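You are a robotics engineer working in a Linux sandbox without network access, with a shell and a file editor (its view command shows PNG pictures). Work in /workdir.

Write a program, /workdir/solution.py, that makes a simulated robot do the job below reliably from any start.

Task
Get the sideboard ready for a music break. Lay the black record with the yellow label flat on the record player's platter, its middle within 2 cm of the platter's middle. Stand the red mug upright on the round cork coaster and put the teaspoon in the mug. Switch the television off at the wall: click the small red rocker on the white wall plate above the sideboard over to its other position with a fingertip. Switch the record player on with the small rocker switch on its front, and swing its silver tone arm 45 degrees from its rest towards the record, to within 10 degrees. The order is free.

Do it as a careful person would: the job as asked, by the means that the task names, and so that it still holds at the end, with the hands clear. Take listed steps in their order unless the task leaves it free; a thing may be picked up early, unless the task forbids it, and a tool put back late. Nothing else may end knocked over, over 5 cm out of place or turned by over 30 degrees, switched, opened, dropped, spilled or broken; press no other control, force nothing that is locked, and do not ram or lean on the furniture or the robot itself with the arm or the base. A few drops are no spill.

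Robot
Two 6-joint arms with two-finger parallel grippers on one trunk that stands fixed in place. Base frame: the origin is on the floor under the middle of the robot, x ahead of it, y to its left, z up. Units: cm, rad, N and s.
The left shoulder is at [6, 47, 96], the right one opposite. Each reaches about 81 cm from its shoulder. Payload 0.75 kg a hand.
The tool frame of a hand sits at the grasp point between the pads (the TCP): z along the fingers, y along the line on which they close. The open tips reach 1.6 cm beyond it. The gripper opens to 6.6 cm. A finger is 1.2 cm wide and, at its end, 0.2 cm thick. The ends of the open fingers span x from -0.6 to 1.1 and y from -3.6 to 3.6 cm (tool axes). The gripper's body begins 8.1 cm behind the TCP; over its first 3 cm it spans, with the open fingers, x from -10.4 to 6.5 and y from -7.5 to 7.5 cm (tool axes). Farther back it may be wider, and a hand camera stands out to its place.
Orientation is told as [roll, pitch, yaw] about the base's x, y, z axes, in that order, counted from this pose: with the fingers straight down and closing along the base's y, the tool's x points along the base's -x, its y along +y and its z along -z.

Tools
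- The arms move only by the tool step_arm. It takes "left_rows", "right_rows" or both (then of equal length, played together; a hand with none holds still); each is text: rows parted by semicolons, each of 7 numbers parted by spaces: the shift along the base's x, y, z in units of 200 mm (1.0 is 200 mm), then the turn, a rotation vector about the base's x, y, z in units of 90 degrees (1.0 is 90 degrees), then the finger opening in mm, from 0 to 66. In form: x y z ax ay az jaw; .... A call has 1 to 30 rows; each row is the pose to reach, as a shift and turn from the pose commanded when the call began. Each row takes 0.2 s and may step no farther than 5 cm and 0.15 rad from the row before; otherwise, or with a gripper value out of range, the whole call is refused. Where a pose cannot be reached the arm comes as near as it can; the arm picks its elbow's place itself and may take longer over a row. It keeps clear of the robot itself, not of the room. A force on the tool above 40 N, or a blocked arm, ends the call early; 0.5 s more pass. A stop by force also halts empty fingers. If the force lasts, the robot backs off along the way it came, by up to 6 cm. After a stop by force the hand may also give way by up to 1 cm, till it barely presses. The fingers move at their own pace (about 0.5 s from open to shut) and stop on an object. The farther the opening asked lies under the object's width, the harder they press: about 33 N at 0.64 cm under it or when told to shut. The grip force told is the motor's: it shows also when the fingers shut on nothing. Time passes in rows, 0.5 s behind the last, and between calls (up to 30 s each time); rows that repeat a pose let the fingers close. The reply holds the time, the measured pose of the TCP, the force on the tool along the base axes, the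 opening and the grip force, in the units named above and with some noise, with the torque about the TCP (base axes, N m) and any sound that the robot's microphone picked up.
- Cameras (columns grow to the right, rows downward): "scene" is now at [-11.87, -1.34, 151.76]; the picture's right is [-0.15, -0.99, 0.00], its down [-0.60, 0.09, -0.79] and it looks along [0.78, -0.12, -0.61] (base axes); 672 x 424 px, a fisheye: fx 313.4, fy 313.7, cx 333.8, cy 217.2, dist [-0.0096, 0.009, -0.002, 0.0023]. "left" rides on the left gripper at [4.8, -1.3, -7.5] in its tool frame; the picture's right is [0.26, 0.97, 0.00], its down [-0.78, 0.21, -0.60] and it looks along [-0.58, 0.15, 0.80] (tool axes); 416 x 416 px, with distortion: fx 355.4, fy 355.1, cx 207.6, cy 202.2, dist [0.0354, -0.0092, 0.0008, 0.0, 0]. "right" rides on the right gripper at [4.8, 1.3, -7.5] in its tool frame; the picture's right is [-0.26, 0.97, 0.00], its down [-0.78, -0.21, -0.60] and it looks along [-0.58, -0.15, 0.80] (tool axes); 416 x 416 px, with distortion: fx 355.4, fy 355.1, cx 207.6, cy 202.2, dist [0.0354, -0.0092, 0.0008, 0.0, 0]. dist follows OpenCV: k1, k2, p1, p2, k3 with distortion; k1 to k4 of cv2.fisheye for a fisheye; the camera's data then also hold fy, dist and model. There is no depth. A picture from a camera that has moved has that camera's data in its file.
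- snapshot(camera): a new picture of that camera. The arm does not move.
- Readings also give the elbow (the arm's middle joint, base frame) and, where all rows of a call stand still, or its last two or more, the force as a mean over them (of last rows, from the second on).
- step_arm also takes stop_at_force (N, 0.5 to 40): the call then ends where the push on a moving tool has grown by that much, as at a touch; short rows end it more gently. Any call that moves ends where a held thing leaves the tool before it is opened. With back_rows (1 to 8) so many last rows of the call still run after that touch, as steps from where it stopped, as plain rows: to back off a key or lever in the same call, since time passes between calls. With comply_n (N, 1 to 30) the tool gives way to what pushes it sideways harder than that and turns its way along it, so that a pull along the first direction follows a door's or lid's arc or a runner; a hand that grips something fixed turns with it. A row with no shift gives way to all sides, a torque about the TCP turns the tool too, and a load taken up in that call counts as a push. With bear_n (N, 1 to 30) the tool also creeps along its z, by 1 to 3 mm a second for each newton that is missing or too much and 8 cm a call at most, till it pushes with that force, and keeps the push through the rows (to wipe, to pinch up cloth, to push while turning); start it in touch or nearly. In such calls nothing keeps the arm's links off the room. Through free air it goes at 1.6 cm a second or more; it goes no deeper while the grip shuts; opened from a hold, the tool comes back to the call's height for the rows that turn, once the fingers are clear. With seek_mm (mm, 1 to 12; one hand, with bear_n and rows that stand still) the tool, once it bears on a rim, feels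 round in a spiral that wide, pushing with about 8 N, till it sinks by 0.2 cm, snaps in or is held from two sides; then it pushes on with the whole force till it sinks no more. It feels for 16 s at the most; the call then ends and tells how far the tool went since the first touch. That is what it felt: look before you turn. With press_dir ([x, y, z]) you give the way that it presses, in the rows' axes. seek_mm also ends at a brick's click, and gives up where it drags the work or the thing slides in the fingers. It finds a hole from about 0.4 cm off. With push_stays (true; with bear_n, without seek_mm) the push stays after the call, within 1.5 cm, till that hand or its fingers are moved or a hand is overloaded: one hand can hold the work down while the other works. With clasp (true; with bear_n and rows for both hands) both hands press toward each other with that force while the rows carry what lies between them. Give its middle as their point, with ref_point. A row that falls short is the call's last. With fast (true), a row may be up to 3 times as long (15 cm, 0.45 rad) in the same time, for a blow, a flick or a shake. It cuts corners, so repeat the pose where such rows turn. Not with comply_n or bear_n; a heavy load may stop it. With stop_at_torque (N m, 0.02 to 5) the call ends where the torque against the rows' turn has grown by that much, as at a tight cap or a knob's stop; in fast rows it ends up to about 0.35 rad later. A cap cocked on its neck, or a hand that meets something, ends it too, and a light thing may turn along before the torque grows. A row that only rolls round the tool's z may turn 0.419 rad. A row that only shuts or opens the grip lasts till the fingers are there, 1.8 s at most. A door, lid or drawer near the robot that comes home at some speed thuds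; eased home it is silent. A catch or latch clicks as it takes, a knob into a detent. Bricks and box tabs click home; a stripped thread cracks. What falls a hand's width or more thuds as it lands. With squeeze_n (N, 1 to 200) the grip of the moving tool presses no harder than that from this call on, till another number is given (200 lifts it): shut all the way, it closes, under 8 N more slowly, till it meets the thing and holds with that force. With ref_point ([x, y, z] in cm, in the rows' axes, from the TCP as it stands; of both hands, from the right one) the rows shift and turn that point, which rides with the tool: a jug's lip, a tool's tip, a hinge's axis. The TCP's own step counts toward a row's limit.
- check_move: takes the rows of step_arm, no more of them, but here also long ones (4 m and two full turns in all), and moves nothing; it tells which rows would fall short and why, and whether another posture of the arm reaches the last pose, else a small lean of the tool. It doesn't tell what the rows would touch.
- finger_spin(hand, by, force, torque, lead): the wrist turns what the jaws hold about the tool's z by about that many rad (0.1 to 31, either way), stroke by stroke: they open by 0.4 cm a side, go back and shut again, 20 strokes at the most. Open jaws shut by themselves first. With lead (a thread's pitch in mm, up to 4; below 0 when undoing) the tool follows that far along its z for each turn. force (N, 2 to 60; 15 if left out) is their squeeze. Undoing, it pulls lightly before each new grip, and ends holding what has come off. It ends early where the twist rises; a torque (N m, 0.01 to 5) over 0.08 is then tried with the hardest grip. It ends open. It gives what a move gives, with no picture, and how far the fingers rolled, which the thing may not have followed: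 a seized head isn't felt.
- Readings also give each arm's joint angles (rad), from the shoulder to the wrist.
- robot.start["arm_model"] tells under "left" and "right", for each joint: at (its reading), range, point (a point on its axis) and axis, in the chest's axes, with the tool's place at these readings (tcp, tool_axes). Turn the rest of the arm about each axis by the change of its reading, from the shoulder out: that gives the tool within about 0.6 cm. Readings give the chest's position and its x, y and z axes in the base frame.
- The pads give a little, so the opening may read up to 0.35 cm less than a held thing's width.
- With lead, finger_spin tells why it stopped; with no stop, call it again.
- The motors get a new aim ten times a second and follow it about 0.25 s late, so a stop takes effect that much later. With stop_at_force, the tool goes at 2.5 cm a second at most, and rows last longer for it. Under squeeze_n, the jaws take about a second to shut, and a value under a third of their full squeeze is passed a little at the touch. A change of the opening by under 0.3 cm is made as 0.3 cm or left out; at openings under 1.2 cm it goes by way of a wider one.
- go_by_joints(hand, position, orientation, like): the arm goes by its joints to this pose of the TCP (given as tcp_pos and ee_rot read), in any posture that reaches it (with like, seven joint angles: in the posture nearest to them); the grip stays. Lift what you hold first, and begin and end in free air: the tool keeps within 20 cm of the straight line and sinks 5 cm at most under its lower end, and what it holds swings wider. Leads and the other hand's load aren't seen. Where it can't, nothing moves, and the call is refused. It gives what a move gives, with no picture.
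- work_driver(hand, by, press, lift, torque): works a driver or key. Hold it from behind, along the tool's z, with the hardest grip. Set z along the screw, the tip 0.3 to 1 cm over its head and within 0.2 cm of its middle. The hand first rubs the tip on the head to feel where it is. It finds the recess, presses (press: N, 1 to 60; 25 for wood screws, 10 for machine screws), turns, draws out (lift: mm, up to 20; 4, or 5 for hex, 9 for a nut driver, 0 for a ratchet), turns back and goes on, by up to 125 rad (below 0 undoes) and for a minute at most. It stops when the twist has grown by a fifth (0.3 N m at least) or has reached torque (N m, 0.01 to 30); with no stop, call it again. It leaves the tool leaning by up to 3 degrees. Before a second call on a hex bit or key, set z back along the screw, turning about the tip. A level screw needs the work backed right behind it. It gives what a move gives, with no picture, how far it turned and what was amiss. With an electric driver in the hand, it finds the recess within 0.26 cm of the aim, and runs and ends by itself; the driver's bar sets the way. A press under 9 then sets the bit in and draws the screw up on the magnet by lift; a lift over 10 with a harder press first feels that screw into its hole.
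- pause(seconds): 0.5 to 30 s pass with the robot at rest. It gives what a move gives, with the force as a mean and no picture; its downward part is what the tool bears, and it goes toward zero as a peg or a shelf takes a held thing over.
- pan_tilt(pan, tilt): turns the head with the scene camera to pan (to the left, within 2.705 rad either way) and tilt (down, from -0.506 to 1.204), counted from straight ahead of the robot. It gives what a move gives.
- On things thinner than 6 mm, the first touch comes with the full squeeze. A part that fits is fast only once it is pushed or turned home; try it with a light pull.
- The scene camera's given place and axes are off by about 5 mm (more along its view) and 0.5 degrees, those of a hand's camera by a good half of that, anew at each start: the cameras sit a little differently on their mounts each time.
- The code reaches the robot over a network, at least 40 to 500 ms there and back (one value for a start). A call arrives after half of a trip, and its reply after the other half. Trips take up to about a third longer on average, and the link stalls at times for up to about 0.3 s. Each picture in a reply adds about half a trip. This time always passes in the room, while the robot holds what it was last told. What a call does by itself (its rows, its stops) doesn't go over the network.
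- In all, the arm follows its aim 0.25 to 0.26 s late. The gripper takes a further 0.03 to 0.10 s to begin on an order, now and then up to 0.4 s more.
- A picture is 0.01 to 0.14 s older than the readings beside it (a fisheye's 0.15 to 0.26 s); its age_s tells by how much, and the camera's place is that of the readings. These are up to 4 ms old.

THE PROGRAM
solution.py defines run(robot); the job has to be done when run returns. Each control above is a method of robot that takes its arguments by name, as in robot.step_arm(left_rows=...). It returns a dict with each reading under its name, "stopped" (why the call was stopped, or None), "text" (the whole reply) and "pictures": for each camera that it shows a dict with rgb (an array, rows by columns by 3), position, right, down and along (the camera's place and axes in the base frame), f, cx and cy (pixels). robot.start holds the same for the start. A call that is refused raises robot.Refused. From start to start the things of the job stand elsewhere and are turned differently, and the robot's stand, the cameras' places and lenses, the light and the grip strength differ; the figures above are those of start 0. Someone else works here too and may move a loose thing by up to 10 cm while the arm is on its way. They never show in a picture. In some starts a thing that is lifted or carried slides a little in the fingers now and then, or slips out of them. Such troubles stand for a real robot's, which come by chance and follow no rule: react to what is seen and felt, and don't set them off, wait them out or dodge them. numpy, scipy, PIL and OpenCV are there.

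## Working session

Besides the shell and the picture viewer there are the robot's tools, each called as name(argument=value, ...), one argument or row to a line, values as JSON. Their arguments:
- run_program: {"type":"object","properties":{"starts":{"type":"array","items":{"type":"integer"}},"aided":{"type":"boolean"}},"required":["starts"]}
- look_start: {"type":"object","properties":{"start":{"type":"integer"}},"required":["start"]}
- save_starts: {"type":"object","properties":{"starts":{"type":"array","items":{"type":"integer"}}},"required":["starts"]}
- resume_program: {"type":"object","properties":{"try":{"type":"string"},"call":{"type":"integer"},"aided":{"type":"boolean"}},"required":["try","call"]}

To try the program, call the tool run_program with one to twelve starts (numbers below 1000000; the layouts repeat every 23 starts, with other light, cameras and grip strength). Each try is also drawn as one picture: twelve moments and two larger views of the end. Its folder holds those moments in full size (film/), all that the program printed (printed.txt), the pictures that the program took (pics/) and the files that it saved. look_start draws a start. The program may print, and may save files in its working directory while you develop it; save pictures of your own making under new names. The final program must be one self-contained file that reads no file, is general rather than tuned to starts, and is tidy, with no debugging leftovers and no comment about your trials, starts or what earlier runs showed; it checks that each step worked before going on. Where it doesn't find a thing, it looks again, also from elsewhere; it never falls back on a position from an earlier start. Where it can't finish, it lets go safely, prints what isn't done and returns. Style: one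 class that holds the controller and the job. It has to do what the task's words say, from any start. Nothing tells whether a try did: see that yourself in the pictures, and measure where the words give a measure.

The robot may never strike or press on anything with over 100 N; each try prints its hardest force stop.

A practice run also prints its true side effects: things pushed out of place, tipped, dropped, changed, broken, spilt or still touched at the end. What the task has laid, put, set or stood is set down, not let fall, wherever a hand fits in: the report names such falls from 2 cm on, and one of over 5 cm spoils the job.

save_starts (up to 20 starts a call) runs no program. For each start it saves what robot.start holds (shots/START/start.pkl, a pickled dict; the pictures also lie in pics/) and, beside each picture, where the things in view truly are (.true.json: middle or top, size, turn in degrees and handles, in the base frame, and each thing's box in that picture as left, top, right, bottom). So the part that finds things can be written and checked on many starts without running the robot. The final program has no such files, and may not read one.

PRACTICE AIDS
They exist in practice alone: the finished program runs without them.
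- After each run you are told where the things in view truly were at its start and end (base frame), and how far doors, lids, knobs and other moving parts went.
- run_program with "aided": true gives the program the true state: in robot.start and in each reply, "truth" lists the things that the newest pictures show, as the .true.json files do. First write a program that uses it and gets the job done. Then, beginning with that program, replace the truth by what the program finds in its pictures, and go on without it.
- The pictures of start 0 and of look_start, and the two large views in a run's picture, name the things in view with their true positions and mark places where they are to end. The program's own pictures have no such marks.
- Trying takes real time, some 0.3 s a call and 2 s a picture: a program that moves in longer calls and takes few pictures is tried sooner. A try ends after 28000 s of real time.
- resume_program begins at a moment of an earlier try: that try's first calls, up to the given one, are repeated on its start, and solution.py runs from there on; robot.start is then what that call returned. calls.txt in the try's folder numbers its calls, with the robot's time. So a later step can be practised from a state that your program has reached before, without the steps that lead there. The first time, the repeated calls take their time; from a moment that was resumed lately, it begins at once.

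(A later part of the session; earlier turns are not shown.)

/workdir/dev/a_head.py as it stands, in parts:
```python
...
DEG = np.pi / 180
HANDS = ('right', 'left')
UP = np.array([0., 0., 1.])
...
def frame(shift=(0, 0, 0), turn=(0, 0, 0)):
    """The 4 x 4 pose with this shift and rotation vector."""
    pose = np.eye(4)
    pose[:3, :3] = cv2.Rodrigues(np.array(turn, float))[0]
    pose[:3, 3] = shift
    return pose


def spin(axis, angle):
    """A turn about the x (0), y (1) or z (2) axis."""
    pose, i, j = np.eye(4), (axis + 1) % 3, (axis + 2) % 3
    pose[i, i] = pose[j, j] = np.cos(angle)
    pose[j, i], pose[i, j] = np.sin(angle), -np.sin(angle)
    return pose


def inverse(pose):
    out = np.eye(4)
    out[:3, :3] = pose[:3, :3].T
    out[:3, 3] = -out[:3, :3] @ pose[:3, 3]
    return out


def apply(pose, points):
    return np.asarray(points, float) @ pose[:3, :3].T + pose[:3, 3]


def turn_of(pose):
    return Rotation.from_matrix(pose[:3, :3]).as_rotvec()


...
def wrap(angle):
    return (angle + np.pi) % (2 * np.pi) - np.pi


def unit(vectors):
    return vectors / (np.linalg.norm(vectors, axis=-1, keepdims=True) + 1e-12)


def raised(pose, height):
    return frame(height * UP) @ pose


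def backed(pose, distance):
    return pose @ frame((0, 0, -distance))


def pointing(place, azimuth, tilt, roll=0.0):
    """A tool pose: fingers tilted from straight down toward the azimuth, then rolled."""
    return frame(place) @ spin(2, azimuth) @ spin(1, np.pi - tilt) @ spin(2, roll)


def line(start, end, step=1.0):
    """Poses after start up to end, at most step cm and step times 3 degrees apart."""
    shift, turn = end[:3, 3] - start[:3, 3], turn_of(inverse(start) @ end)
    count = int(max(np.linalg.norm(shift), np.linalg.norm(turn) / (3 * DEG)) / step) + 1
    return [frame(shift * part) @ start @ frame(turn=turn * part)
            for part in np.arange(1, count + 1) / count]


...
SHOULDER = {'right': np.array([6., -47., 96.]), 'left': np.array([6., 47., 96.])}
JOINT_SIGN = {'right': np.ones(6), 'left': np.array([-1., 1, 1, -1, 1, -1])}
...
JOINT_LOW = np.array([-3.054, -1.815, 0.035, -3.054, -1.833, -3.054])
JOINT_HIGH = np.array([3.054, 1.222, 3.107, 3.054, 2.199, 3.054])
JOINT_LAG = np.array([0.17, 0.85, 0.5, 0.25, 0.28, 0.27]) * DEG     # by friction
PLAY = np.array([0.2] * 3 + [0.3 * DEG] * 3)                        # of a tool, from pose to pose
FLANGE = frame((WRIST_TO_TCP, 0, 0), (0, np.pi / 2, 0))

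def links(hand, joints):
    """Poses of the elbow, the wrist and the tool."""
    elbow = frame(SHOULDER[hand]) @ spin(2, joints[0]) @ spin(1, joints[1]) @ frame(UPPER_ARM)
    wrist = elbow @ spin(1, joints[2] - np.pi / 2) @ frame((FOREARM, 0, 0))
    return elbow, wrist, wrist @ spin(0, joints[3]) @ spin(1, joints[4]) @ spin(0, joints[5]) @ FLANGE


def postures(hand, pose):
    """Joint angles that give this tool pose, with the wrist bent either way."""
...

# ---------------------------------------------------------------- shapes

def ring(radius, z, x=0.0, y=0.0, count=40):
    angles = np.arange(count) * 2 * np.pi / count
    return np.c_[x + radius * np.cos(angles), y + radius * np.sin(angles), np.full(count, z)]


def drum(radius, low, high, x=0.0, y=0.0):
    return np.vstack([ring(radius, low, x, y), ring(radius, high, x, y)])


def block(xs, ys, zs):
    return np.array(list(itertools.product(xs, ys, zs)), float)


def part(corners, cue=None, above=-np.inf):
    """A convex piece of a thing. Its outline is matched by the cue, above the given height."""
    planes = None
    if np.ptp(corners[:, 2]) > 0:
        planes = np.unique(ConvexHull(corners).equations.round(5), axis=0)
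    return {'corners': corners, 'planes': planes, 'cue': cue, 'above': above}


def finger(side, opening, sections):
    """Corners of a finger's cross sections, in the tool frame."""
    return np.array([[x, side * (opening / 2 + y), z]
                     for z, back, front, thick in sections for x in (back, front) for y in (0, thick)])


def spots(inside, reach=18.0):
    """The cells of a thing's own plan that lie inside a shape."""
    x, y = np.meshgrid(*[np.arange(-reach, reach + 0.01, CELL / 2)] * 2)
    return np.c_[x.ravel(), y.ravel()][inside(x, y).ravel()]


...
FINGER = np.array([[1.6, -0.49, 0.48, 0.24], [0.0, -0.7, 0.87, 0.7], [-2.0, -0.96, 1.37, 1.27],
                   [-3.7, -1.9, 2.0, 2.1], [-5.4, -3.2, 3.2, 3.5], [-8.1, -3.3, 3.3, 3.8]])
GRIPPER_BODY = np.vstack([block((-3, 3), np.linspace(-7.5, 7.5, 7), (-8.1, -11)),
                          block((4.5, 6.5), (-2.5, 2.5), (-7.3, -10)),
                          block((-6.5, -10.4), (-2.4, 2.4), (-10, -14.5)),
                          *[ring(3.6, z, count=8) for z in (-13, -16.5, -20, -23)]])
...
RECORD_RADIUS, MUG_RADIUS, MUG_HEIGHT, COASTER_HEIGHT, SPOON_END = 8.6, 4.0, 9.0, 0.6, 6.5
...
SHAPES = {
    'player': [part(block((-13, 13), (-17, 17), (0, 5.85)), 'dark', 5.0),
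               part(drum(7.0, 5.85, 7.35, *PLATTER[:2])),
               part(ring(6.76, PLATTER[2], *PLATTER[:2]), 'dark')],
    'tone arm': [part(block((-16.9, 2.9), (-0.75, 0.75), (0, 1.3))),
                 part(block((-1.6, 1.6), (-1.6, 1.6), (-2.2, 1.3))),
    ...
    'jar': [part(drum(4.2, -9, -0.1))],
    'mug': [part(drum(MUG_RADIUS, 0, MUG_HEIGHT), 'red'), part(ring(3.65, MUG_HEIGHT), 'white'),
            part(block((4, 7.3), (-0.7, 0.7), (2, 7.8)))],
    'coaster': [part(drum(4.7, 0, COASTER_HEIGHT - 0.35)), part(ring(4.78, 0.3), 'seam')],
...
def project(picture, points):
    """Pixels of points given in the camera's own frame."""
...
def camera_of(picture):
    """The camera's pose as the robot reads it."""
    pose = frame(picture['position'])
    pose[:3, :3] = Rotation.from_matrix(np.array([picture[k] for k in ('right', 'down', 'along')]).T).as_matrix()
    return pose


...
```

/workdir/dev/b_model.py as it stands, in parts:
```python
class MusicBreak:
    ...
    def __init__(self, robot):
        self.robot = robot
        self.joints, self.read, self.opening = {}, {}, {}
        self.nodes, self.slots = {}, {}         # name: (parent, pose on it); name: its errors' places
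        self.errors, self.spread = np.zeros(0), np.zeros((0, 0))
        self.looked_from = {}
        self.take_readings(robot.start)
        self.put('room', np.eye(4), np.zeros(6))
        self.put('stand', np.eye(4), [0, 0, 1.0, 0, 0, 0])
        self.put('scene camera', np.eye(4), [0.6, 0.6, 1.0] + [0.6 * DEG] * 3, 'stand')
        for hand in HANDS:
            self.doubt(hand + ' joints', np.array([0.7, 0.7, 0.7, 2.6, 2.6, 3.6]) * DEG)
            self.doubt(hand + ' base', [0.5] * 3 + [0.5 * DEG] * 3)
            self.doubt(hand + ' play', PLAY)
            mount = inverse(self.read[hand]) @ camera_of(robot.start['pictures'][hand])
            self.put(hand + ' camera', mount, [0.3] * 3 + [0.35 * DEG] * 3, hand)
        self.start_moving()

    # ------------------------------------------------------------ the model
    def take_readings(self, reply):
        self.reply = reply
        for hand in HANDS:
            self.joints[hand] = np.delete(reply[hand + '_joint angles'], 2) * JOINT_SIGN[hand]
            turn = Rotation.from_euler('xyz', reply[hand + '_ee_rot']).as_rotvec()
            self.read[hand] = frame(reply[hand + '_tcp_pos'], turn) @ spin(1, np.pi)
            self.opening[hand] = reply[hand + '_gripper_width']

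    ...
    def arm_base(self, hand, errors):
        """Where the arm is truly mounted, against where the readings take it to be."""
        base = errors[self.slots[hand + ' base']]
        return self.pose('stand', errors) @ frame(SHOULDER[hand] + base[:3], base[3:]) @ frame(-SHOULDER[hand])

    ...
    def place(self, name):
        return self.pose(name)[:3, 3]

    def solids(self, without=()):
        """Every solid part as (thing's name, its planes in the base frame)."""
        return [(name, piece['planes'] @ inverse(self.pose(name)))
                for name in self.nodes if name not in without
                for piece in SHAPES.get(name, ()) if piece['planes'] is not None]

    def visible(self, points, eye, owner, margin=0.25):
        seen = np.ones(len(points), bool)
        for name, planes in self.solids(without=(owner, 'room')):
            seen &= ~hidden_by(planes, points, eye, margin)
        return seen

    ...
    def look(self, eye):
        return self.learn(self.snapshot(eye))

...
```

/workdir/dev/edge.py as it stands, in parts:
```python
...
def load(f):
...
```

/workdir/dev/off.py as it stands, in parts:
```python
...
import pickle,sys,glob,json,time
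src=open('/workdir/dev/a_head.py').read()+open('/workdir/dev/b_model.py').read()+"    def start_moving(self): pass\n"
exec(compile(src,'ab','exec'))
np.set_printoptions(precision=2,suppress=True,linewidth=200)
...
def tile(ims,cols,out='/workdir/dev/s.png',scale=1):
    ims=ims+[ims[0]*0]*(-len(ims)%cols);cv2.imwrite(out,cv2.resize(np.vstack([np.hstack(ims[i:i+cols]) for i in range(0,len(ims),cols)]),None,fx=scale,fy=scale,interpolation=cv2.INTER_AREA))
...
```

View /workdir/dev/s.png

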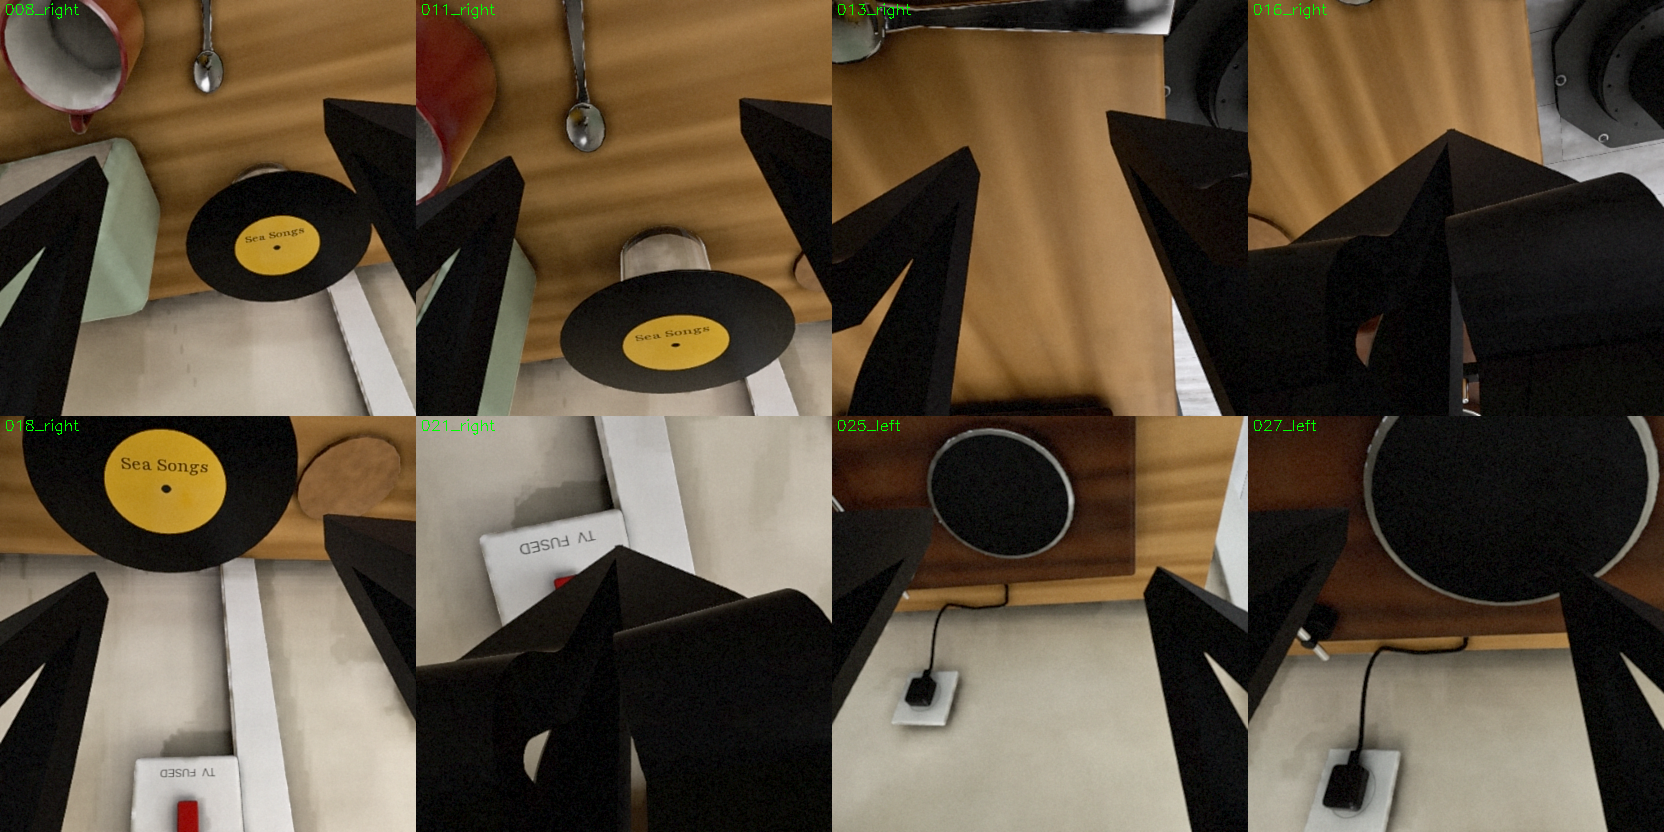

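```bash
cd /workdir/dev; cat > c_move.py <<'E'
    # ------------------------------------------------------------ planning

    def tool_at(self, hand, joints):
        """True poses of the wrist's root and the tool at these joint readings."""
        base, play = self.arm_base(hand, self.errors), self.errors[self.slots[hand + ' play']]
        elbow, wrist, tool = links(hand, joints + self.errors[self.slots[hand + ' joints']])
        return base @ elbow, base @ wrist, base @ tool @ frame(play[:3], play[3:])

    def joints_for(self, hand, pose, near=None):
        """The joint readings that give a true tool pose: all of them, or the one nearest to near."""
        play = self.errors[self.slots[hand + ' play']]
        pose = inverse(self.arm_base(hand, self.errors)) @ pose @ inverse(frame(play[:3], play[3:]))
        found = [wrap(joints - self.errors[self.slots[hand + ' joints']]) for joints in postures(hand, pose)]
        found = [joints for joints in found if (joints > JOINT_LOW).all() and (joints < JOINT_HIGH).all()]
        if near is None:
            return found
        return min(found, key=lambda joints: abs(joints - near).sum(), default=None)

    def obstacles(self, without=()):
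        """All planes of the standing solids, and the row at which each solid begins."""
        carried = [name for name, (parent, _) in self.nodes.items() if parent in HANDS]
        planes = [planes for _, planes in self.solids([*without, *carried])]
        return np.vstack(planes), np.cumsum([0] + [len(p) for p in planes[:-1]])

    def load_of(self, hand):
        """Points of what a hand carries, in its tool frame."""
        name = self.held[hand]
        return hull_points(name, inverse(self.pose(hand)) @ self.pose(name)) if name else np.zeros((0, 3))

    def clearance(self, hand, joints, obstacles, body):
        """How far the forearm and the points that ride on the tool keep from the obstacles."""
        elbow, wrist, tool = self.tool_at(hand, joints)
        forearm = np.linspace(elbow[:3, 3], wrist[:3, 3], 6)[1:]
        return min(gap(obstacles, apply(tool, body)), gap(obstacles, forearm) - 4.5)

    def rate(self, hand, stroke, obstacles, body, least=0.5):
        """Rates a straight stroke through some poses: (score, joints along it), or None if it can't be done."""
        best = None
        for joints in self.joints_for(hand, stroke[0]):
            path = [joints]
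            for pose in stroke[1:]:
                joints = self.joints_for(hand, pose, joints)
                if joints is None or abs(joints - path[-1]).max() > 0.9:
                    break
                path.append(joints)
            else:
                score = min(map(comfort, path)) - 0.05 * abs(path[0][[3, 5]]).sum()
                if min(map(comfort, path)) > 0.4 and (best is None or score > best[0]):
                    best = score, path
        if best is None:
            return None
        room = min(self.clearance(hand, joints, obstacles, body) for joints in best[1])
        return (best[0] + min(room - least, 2.5) / 2, best[1]) if room >= least else None

    def way_is_clear(self, hand, start, goal, obstacles, body):
        """Whether the arm may go straight by its joints; near the ends it may be as close as they are."""
        path = np.linspace(start, goal, int(abs(goal - start) @ [16, 16, 12, 4, 6, 4]) + 3)
        tools = np.array([self.tool_at(hand, joints)[2] for joints in path])
        if self.held[hand] in ('mug', 'record'):
            upright = (inverse(self.pose(hand)) @ self.pose(self.held[hand]))[:3, 2]
            if (tools[:, 2, :3] @ upright).min() < np.cos(42 * DEG):
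                return False
        room = np.array([self.clearance(hand, joints, obstacles, body) for joints in path])
        needed = [room[end] - 0.5 + 0.1 * np.linalg.norm(tools[:, :3, 3] - tools[end, :3, 3], axis=1) for end in (0, -1)]
        return (room >= np.minimum(3.0, np.minimum(*needed))).all()

    def routes(self, hand, goal):
        """Clear ways to a posture, as lists of postures, the short ones first."""
        start, obstacles = self.joints[hand], self.obstacles()
        body = np.vstack([hand_points(self.opening[hand]), self.load_of(hand)])
        stops = [start, goal]
        for end, (rise, inward) in itertools.product((start, goal), ((6, 0), (12, 5), (20, 12), (8, 14))):
            pose = self.tool_at(hand, end)[2]
            pose[:3, 3] += rise * UP + inward * unit((SHOULDER[hand] - pose[:3, 3]) * (1, 1, 0))
            stops.append(self.joints_for(hand, pose, end))
        stops += [(a + b) / 2 - (0, 0.15, 0, 0, 0, 0) for a, b in zip(stops[2:6], stops[6:]) if a is not None and b is not None]
        for share in (0.25, 0.5, 0.75):
            between = line(raised(self.pose(hand), 8), raised(self.tool_at(hand, goal)[2], 8))
            stops += self.joints_for(hand, between[int(share * len(between))])
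        stops = stops[:2] + [q for q in stops[2:] + [PARKED[hand]]
                             if q is not None and self.clearance(hand, q, obstacles, body) > 3]
        ways = [(0, *middle, 1) for count in range(4) for middle in itertools.permutations(range(2, len(stops)), count)]
        cost = np.array([[0.6 + np.linalg.norm((a - b) * (2, 2, 2, 1, 1, 1)) for b in stops] for a in stops])
        clear = {}
        for way in sorted(ways, key=lambda way: cost[way[:-1], way[1:]].sum()):
            legs = list(zip(way, way[1:]))
            if all(clear.get(leg, True) for leg in legs):
                for a, b in legs:
                    if (a, b) not in clear:
                        clear[a, b] = self.way_is_clear(hand, stops[a], stops[b], obstacles, body)
                if all(clear[leg] for leg in legs):
                    yield [stops[k] for k in way[1:]]

    def viewpoints(self, hand, target, distance, sights, owner, least=4.0):
        """Rated postures from which a hand's camera sees a point above the fingertips.

        sights are the (azimuth, tilt) pairs along which it may look.
        """
        obstacles, body = self.obstacles(), hand_points(WIDE)
        to_tool = inverse(self.nodes[hand + ' camera'][1] @ spin(0, 11 * DEG))
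        found = []
        for azimuth, tilt in sights:
            camera = backed(pointing(target, azimuth * DEG, tilt * DEG), distance)
            if self.visible(np.array([target]), camera[:3, 3], owner, 1.5)[0]:
                for roll in np.arange(0, 360, 30) * DEG:
                    rated = self.rate(hand, [camera @ spin(2, roll) @ to_tool], obstacles, body, least)
                    found += [(rated[0] - 0.004 * tilt, rated[1][0])] if rated else []
        return found

    # ------------------------------------------------------------ moving

    def command(self, call, **arguments):
        reply = getattr(self.robot, call)(**arguments)
        self.take_readings(reply)
        return reply

    def note_motion(self, hand, heading):
        """Friction keeps each joint behind its aim, on the side from which it came."""
        self.heading[hand] = heading
        self.aim[hand] = self.joints[hand] + JOINT_LAG * heading

    def go_by_joints(self, hand, goal):
        """One straight leg in joint space, halved where the tool would swing far off the line."""
        start = self.joints[hand]
        track = np.array([links(hand, joints)[2][:3, 3] for joints in np.linspace(start, goal, 13)])
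        if (np.linalg.norm(track - np.linspace(track[0], track[-1], 13), axis=1).max() > 15
                or track[:, 2].min() < min(track[[0, -1], 2]) - 3.5):
            self.go_by_joints(hand, (start + goal) / 2)
            return self.go_by_joints(hand, goal)
        heading = np.clip(self.heading[hand] + (goal - start) / (0.1 * DEG), -1, 1)
        aim = np.clip(goal + JOINT_LAG * heading - JOINT_SAG, JOINT_LOW, JOINT_HIGH)
        pose = links(hand, aim)[2] @ spin(1, np.pi)
        reply = self.command('go_by_joints', hand=hand, position=pose[:3, 3].tolist(),
                             orientation=Rotation.from_matrix(pose[:3, :3]).as_euler('xyz').tolist(),
                             like=np.insert(aim * JOINT_SIGN[hand], 2, 0).tolist())
        self.note_motion(hand, heading)
        if reply['stopped']:
            raise RuntimeError(f"the {hand} arm was stopped on its way ({reply['stopped']})")

    def travel(self, hand, goal):
        """Takes an arm through free air to a posture."""
        for _ in range(4):
            if abs(goal - self.joints[hand]).max() < 2 * DEG:
                return
            for route in itertools.islice(self.routes(hand, goal), 6):
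                before = self.joints[hand]
                try:
                    for posture in route:
                        self.go_by_joints(hand, posture)
                    return
                except self.robot.Refused:
                    if abs(before - self.joints[hand]).max() > DEG:
                        break
            else:
                break
        raise RuntimeError(f'the {hand} arm finds no clear way')

    def glide(self, hand, *goals, step=1.0, **options):
        """Moves a tool along straight lines through true poses; returns how far short of the last it ends."""
        poses = [self.pose(hand)]
        for goal in goals:
            poses += line(poses[-1], goal, step)
        joints, heading = self.joints_for(hand, poses[0], self.joints[hand]), self.heading[hand]
        joints, aims = self.joints[hand] if joints is None else joints, [links(hand, self.aim[hand])[2]]
        for pose in poses[1:]:
            wanted = self.joints_for(hand, pose, joints)
            if wanted is None or abs(wanted - joints).max() > 0.8:
                raise RuntimeError(f'the {hand} arm cannot follow its line')
            joints, heading = wanted, np.clip(heading + (wanted - joints) / (0.1 * DEG), -1, 1)
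            aims += line(aims[-1], links(hand, joints + JOINT_LAG * heading)[2], 2.5)
        for first in range(0, len(aims) - 1, 30):
            rows = [[*(aim[:3, 3] - aims[first][:3, 3]) / 20, *turn_of(aim @ inverse(aims[first])) / (90 * DEG),
                     10 * self.jaws[hand]] for aim in aims[first + 1:first + 31]]
            text = '; '.join(' '.join(f'{value:.5f}' for value in row) for row in rows)
            stopped = self.command('step_arm', **{hand + '_rows': text}, **options)['stopped']
            if stopped:
                break
        self.note_motion(hand, heading)
        if stopped and 'stop_at_force' not in options:
            raise RuntimeError(f'the {hand} arm was stopped ({stopped})')
        return np.linalg.norm(self.place(hand) - goals[-1][:3, 3])

    def settle(self, hand, *goals, within=0.15):
        """Glides to a pose in free air and corrects what friction and sag leave over."""
        short = self.glide(hand, *goals)
        for _ in range(3):
            if short > within:
                short = self.glide(hand, goals[-1])

    def set_jaws(self, hand, opening, squeeze=200):
        if opening != self.jaws[hand]:
            self.jaws[hand] = opening
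            self.command('step_arm', **{hand + '_rows': f'0 0 0 0 0 0 {10 * opening:.1f}'}, squeeze_n=squeeze)

    def park(self, hand):
        self.travel(hand, PARKED[hand])

E
python - <<'E'
s=open('a_head.py').read()
s=s.replace("FLANGE = frame(","JOINT_SAG = np.array([0, 1.2, 0.37, 0, 0, 0]) * DEG                 # by weight\nWIDE = 6.6                                                          # the jaws fully open\nPARKED = {'right': np.array([-0.5, -0.3, 1.7, 0, 1.15, 0]), 'left': np.array([0.4, -0.3, 1.7, 0, 1.15, 0])}\nFLANGE = frame(")
s=s.replace('''

# ---------------------------------------------------------------- shapes
''','''

def comfort(joints):
    """1 for an easy posture, less near a joint's end, a straight wrist or a stretched elbow."""
    to_end = np.minimum(joints - JOINT_LOW, JOINT_HIGH - joints).min()
    return min(1, to_end / 0.3, abs(joints[4]) / 0.5, (joints[2] - 0.3) / 0.6)


# ---------------------------------------------------------------- shapes
''')
s=s.replace('''def spots(inside''','''def hand_points(opening):
    """Points on a gripper's surface, in the tool frame."""
    sections = np.vstack([FINGER, (FINGER[1:] + FINGER[:-1]) / 2])
    return np.vstack([GRIPPER_BODY, finger(1, opening, sections), finger(-1, opening, sections)])


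def hull_points(name, pose):
    """Some corners of a thing at this pose."""
    return apply(pose, np.vstack([piece['corners'][::1 + len(piece['corners']) // 30] for piece in SHAPES[name]]))


def gap(obstacles, points):
    """The least distance from the points to the solids; below zero inside one."""
    planes, firsts = obstacles
    return np.maximum.reduceat(points @ planes[:, :3].T + planes[:, 3], firsts, axis=1).min()


def spots(inside''')
s=s.replace("""            part(block((4, 7.3), (-0.7, 0.7), (2, 7.8)))],""","""            part(block((4, 7.3), (-0.7, 0.7), (2, 7.8)))],""")
s=s.replace("part(drum(MUG_RADIUS, 0, MUG_HEIGHT), 'red'), part(ring(3.65, MUG_HEIGHT), 'white')","part(np.vstack([ring(3.4, 0), drum(MUG_RADIUS, 0.9, MUG_HEIGHT)]), 'red', 0.8), part(ring(3.7, MUG_HEIGHT - 0.1), 'white')")
open('a_head.py','w').write(s)
s=open('b_model.py').read()
s=s.replace("        self.start_moving()\n","""        self.held, self.jaws = dict.fromkeys(HANDS), dict(self.opening)
        self.heading, self.aim = dict.fromkeys(HANDS, np.zeros(6)), dict(self.joints)
        self.calibrated = set()
""")
s=s.replace("self.held, self.jaws = dict.fromkeys(HANDS), dict(self.opening)","self.held, self.jaws = dict.fromkeys(HANDS), dict.fromkeys(HANDS, WIDE)")
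open('b_model.py','w').write(s)
s=open('off.py').read()
s=s.replace("""+"    def start_moving(self): pass\\n\"""","+open('/workdir/dev/c_move.py').read()+open('/workdir/dev/d_job.py').read()").replace("exec(compile(src,'ab','exec'))","open('/tmp/ab.py','w').write(src);exec(compile(src,'/tmp/ab.py','exec'))")
open('off.py','w').write(s)
E
touch d_job.py; python -c "
from off import *
for h in HANDS: print(links(h,PARKED[h])[2])
ims=[]
for s in (2,17,1,11):
    d=pickle.load(open(f'../shots/{s}/start.pkl','rb'));p=d['pictures']['scene'];im=p['rgb'][:,:,::-1].copy();C=inverse(camera_of(p))
    for y in (-80,-90,-100):
      for u in project(p,apply(C,block(np.arange(20,80,4),[y+{2:20,17:5,1:-5}.get(s,0)],[0,69,110]))): cv2.circle(im,tuple(u.astype(int)),1,(0,255,0) if y==-90 else (255,0,0),-1)
    ims.append(im)
tile(ims,2)"
```

```text
[[ -0.73   0.48   0.49  38.94]
 [  0.4    0.88  -0.27 -65.  ]
 [ -0.56   0.    -0.83 114.92]
 [  0.     0.     0.     1.  ]]
[[ -0.76  -0.39   0.51  40.58]
 [ -0.32   0.92   0.22  61.62]
 [ -0.56   0.    -0.83 114.92]
 [  0.     0.     0.     1.  ]]
```

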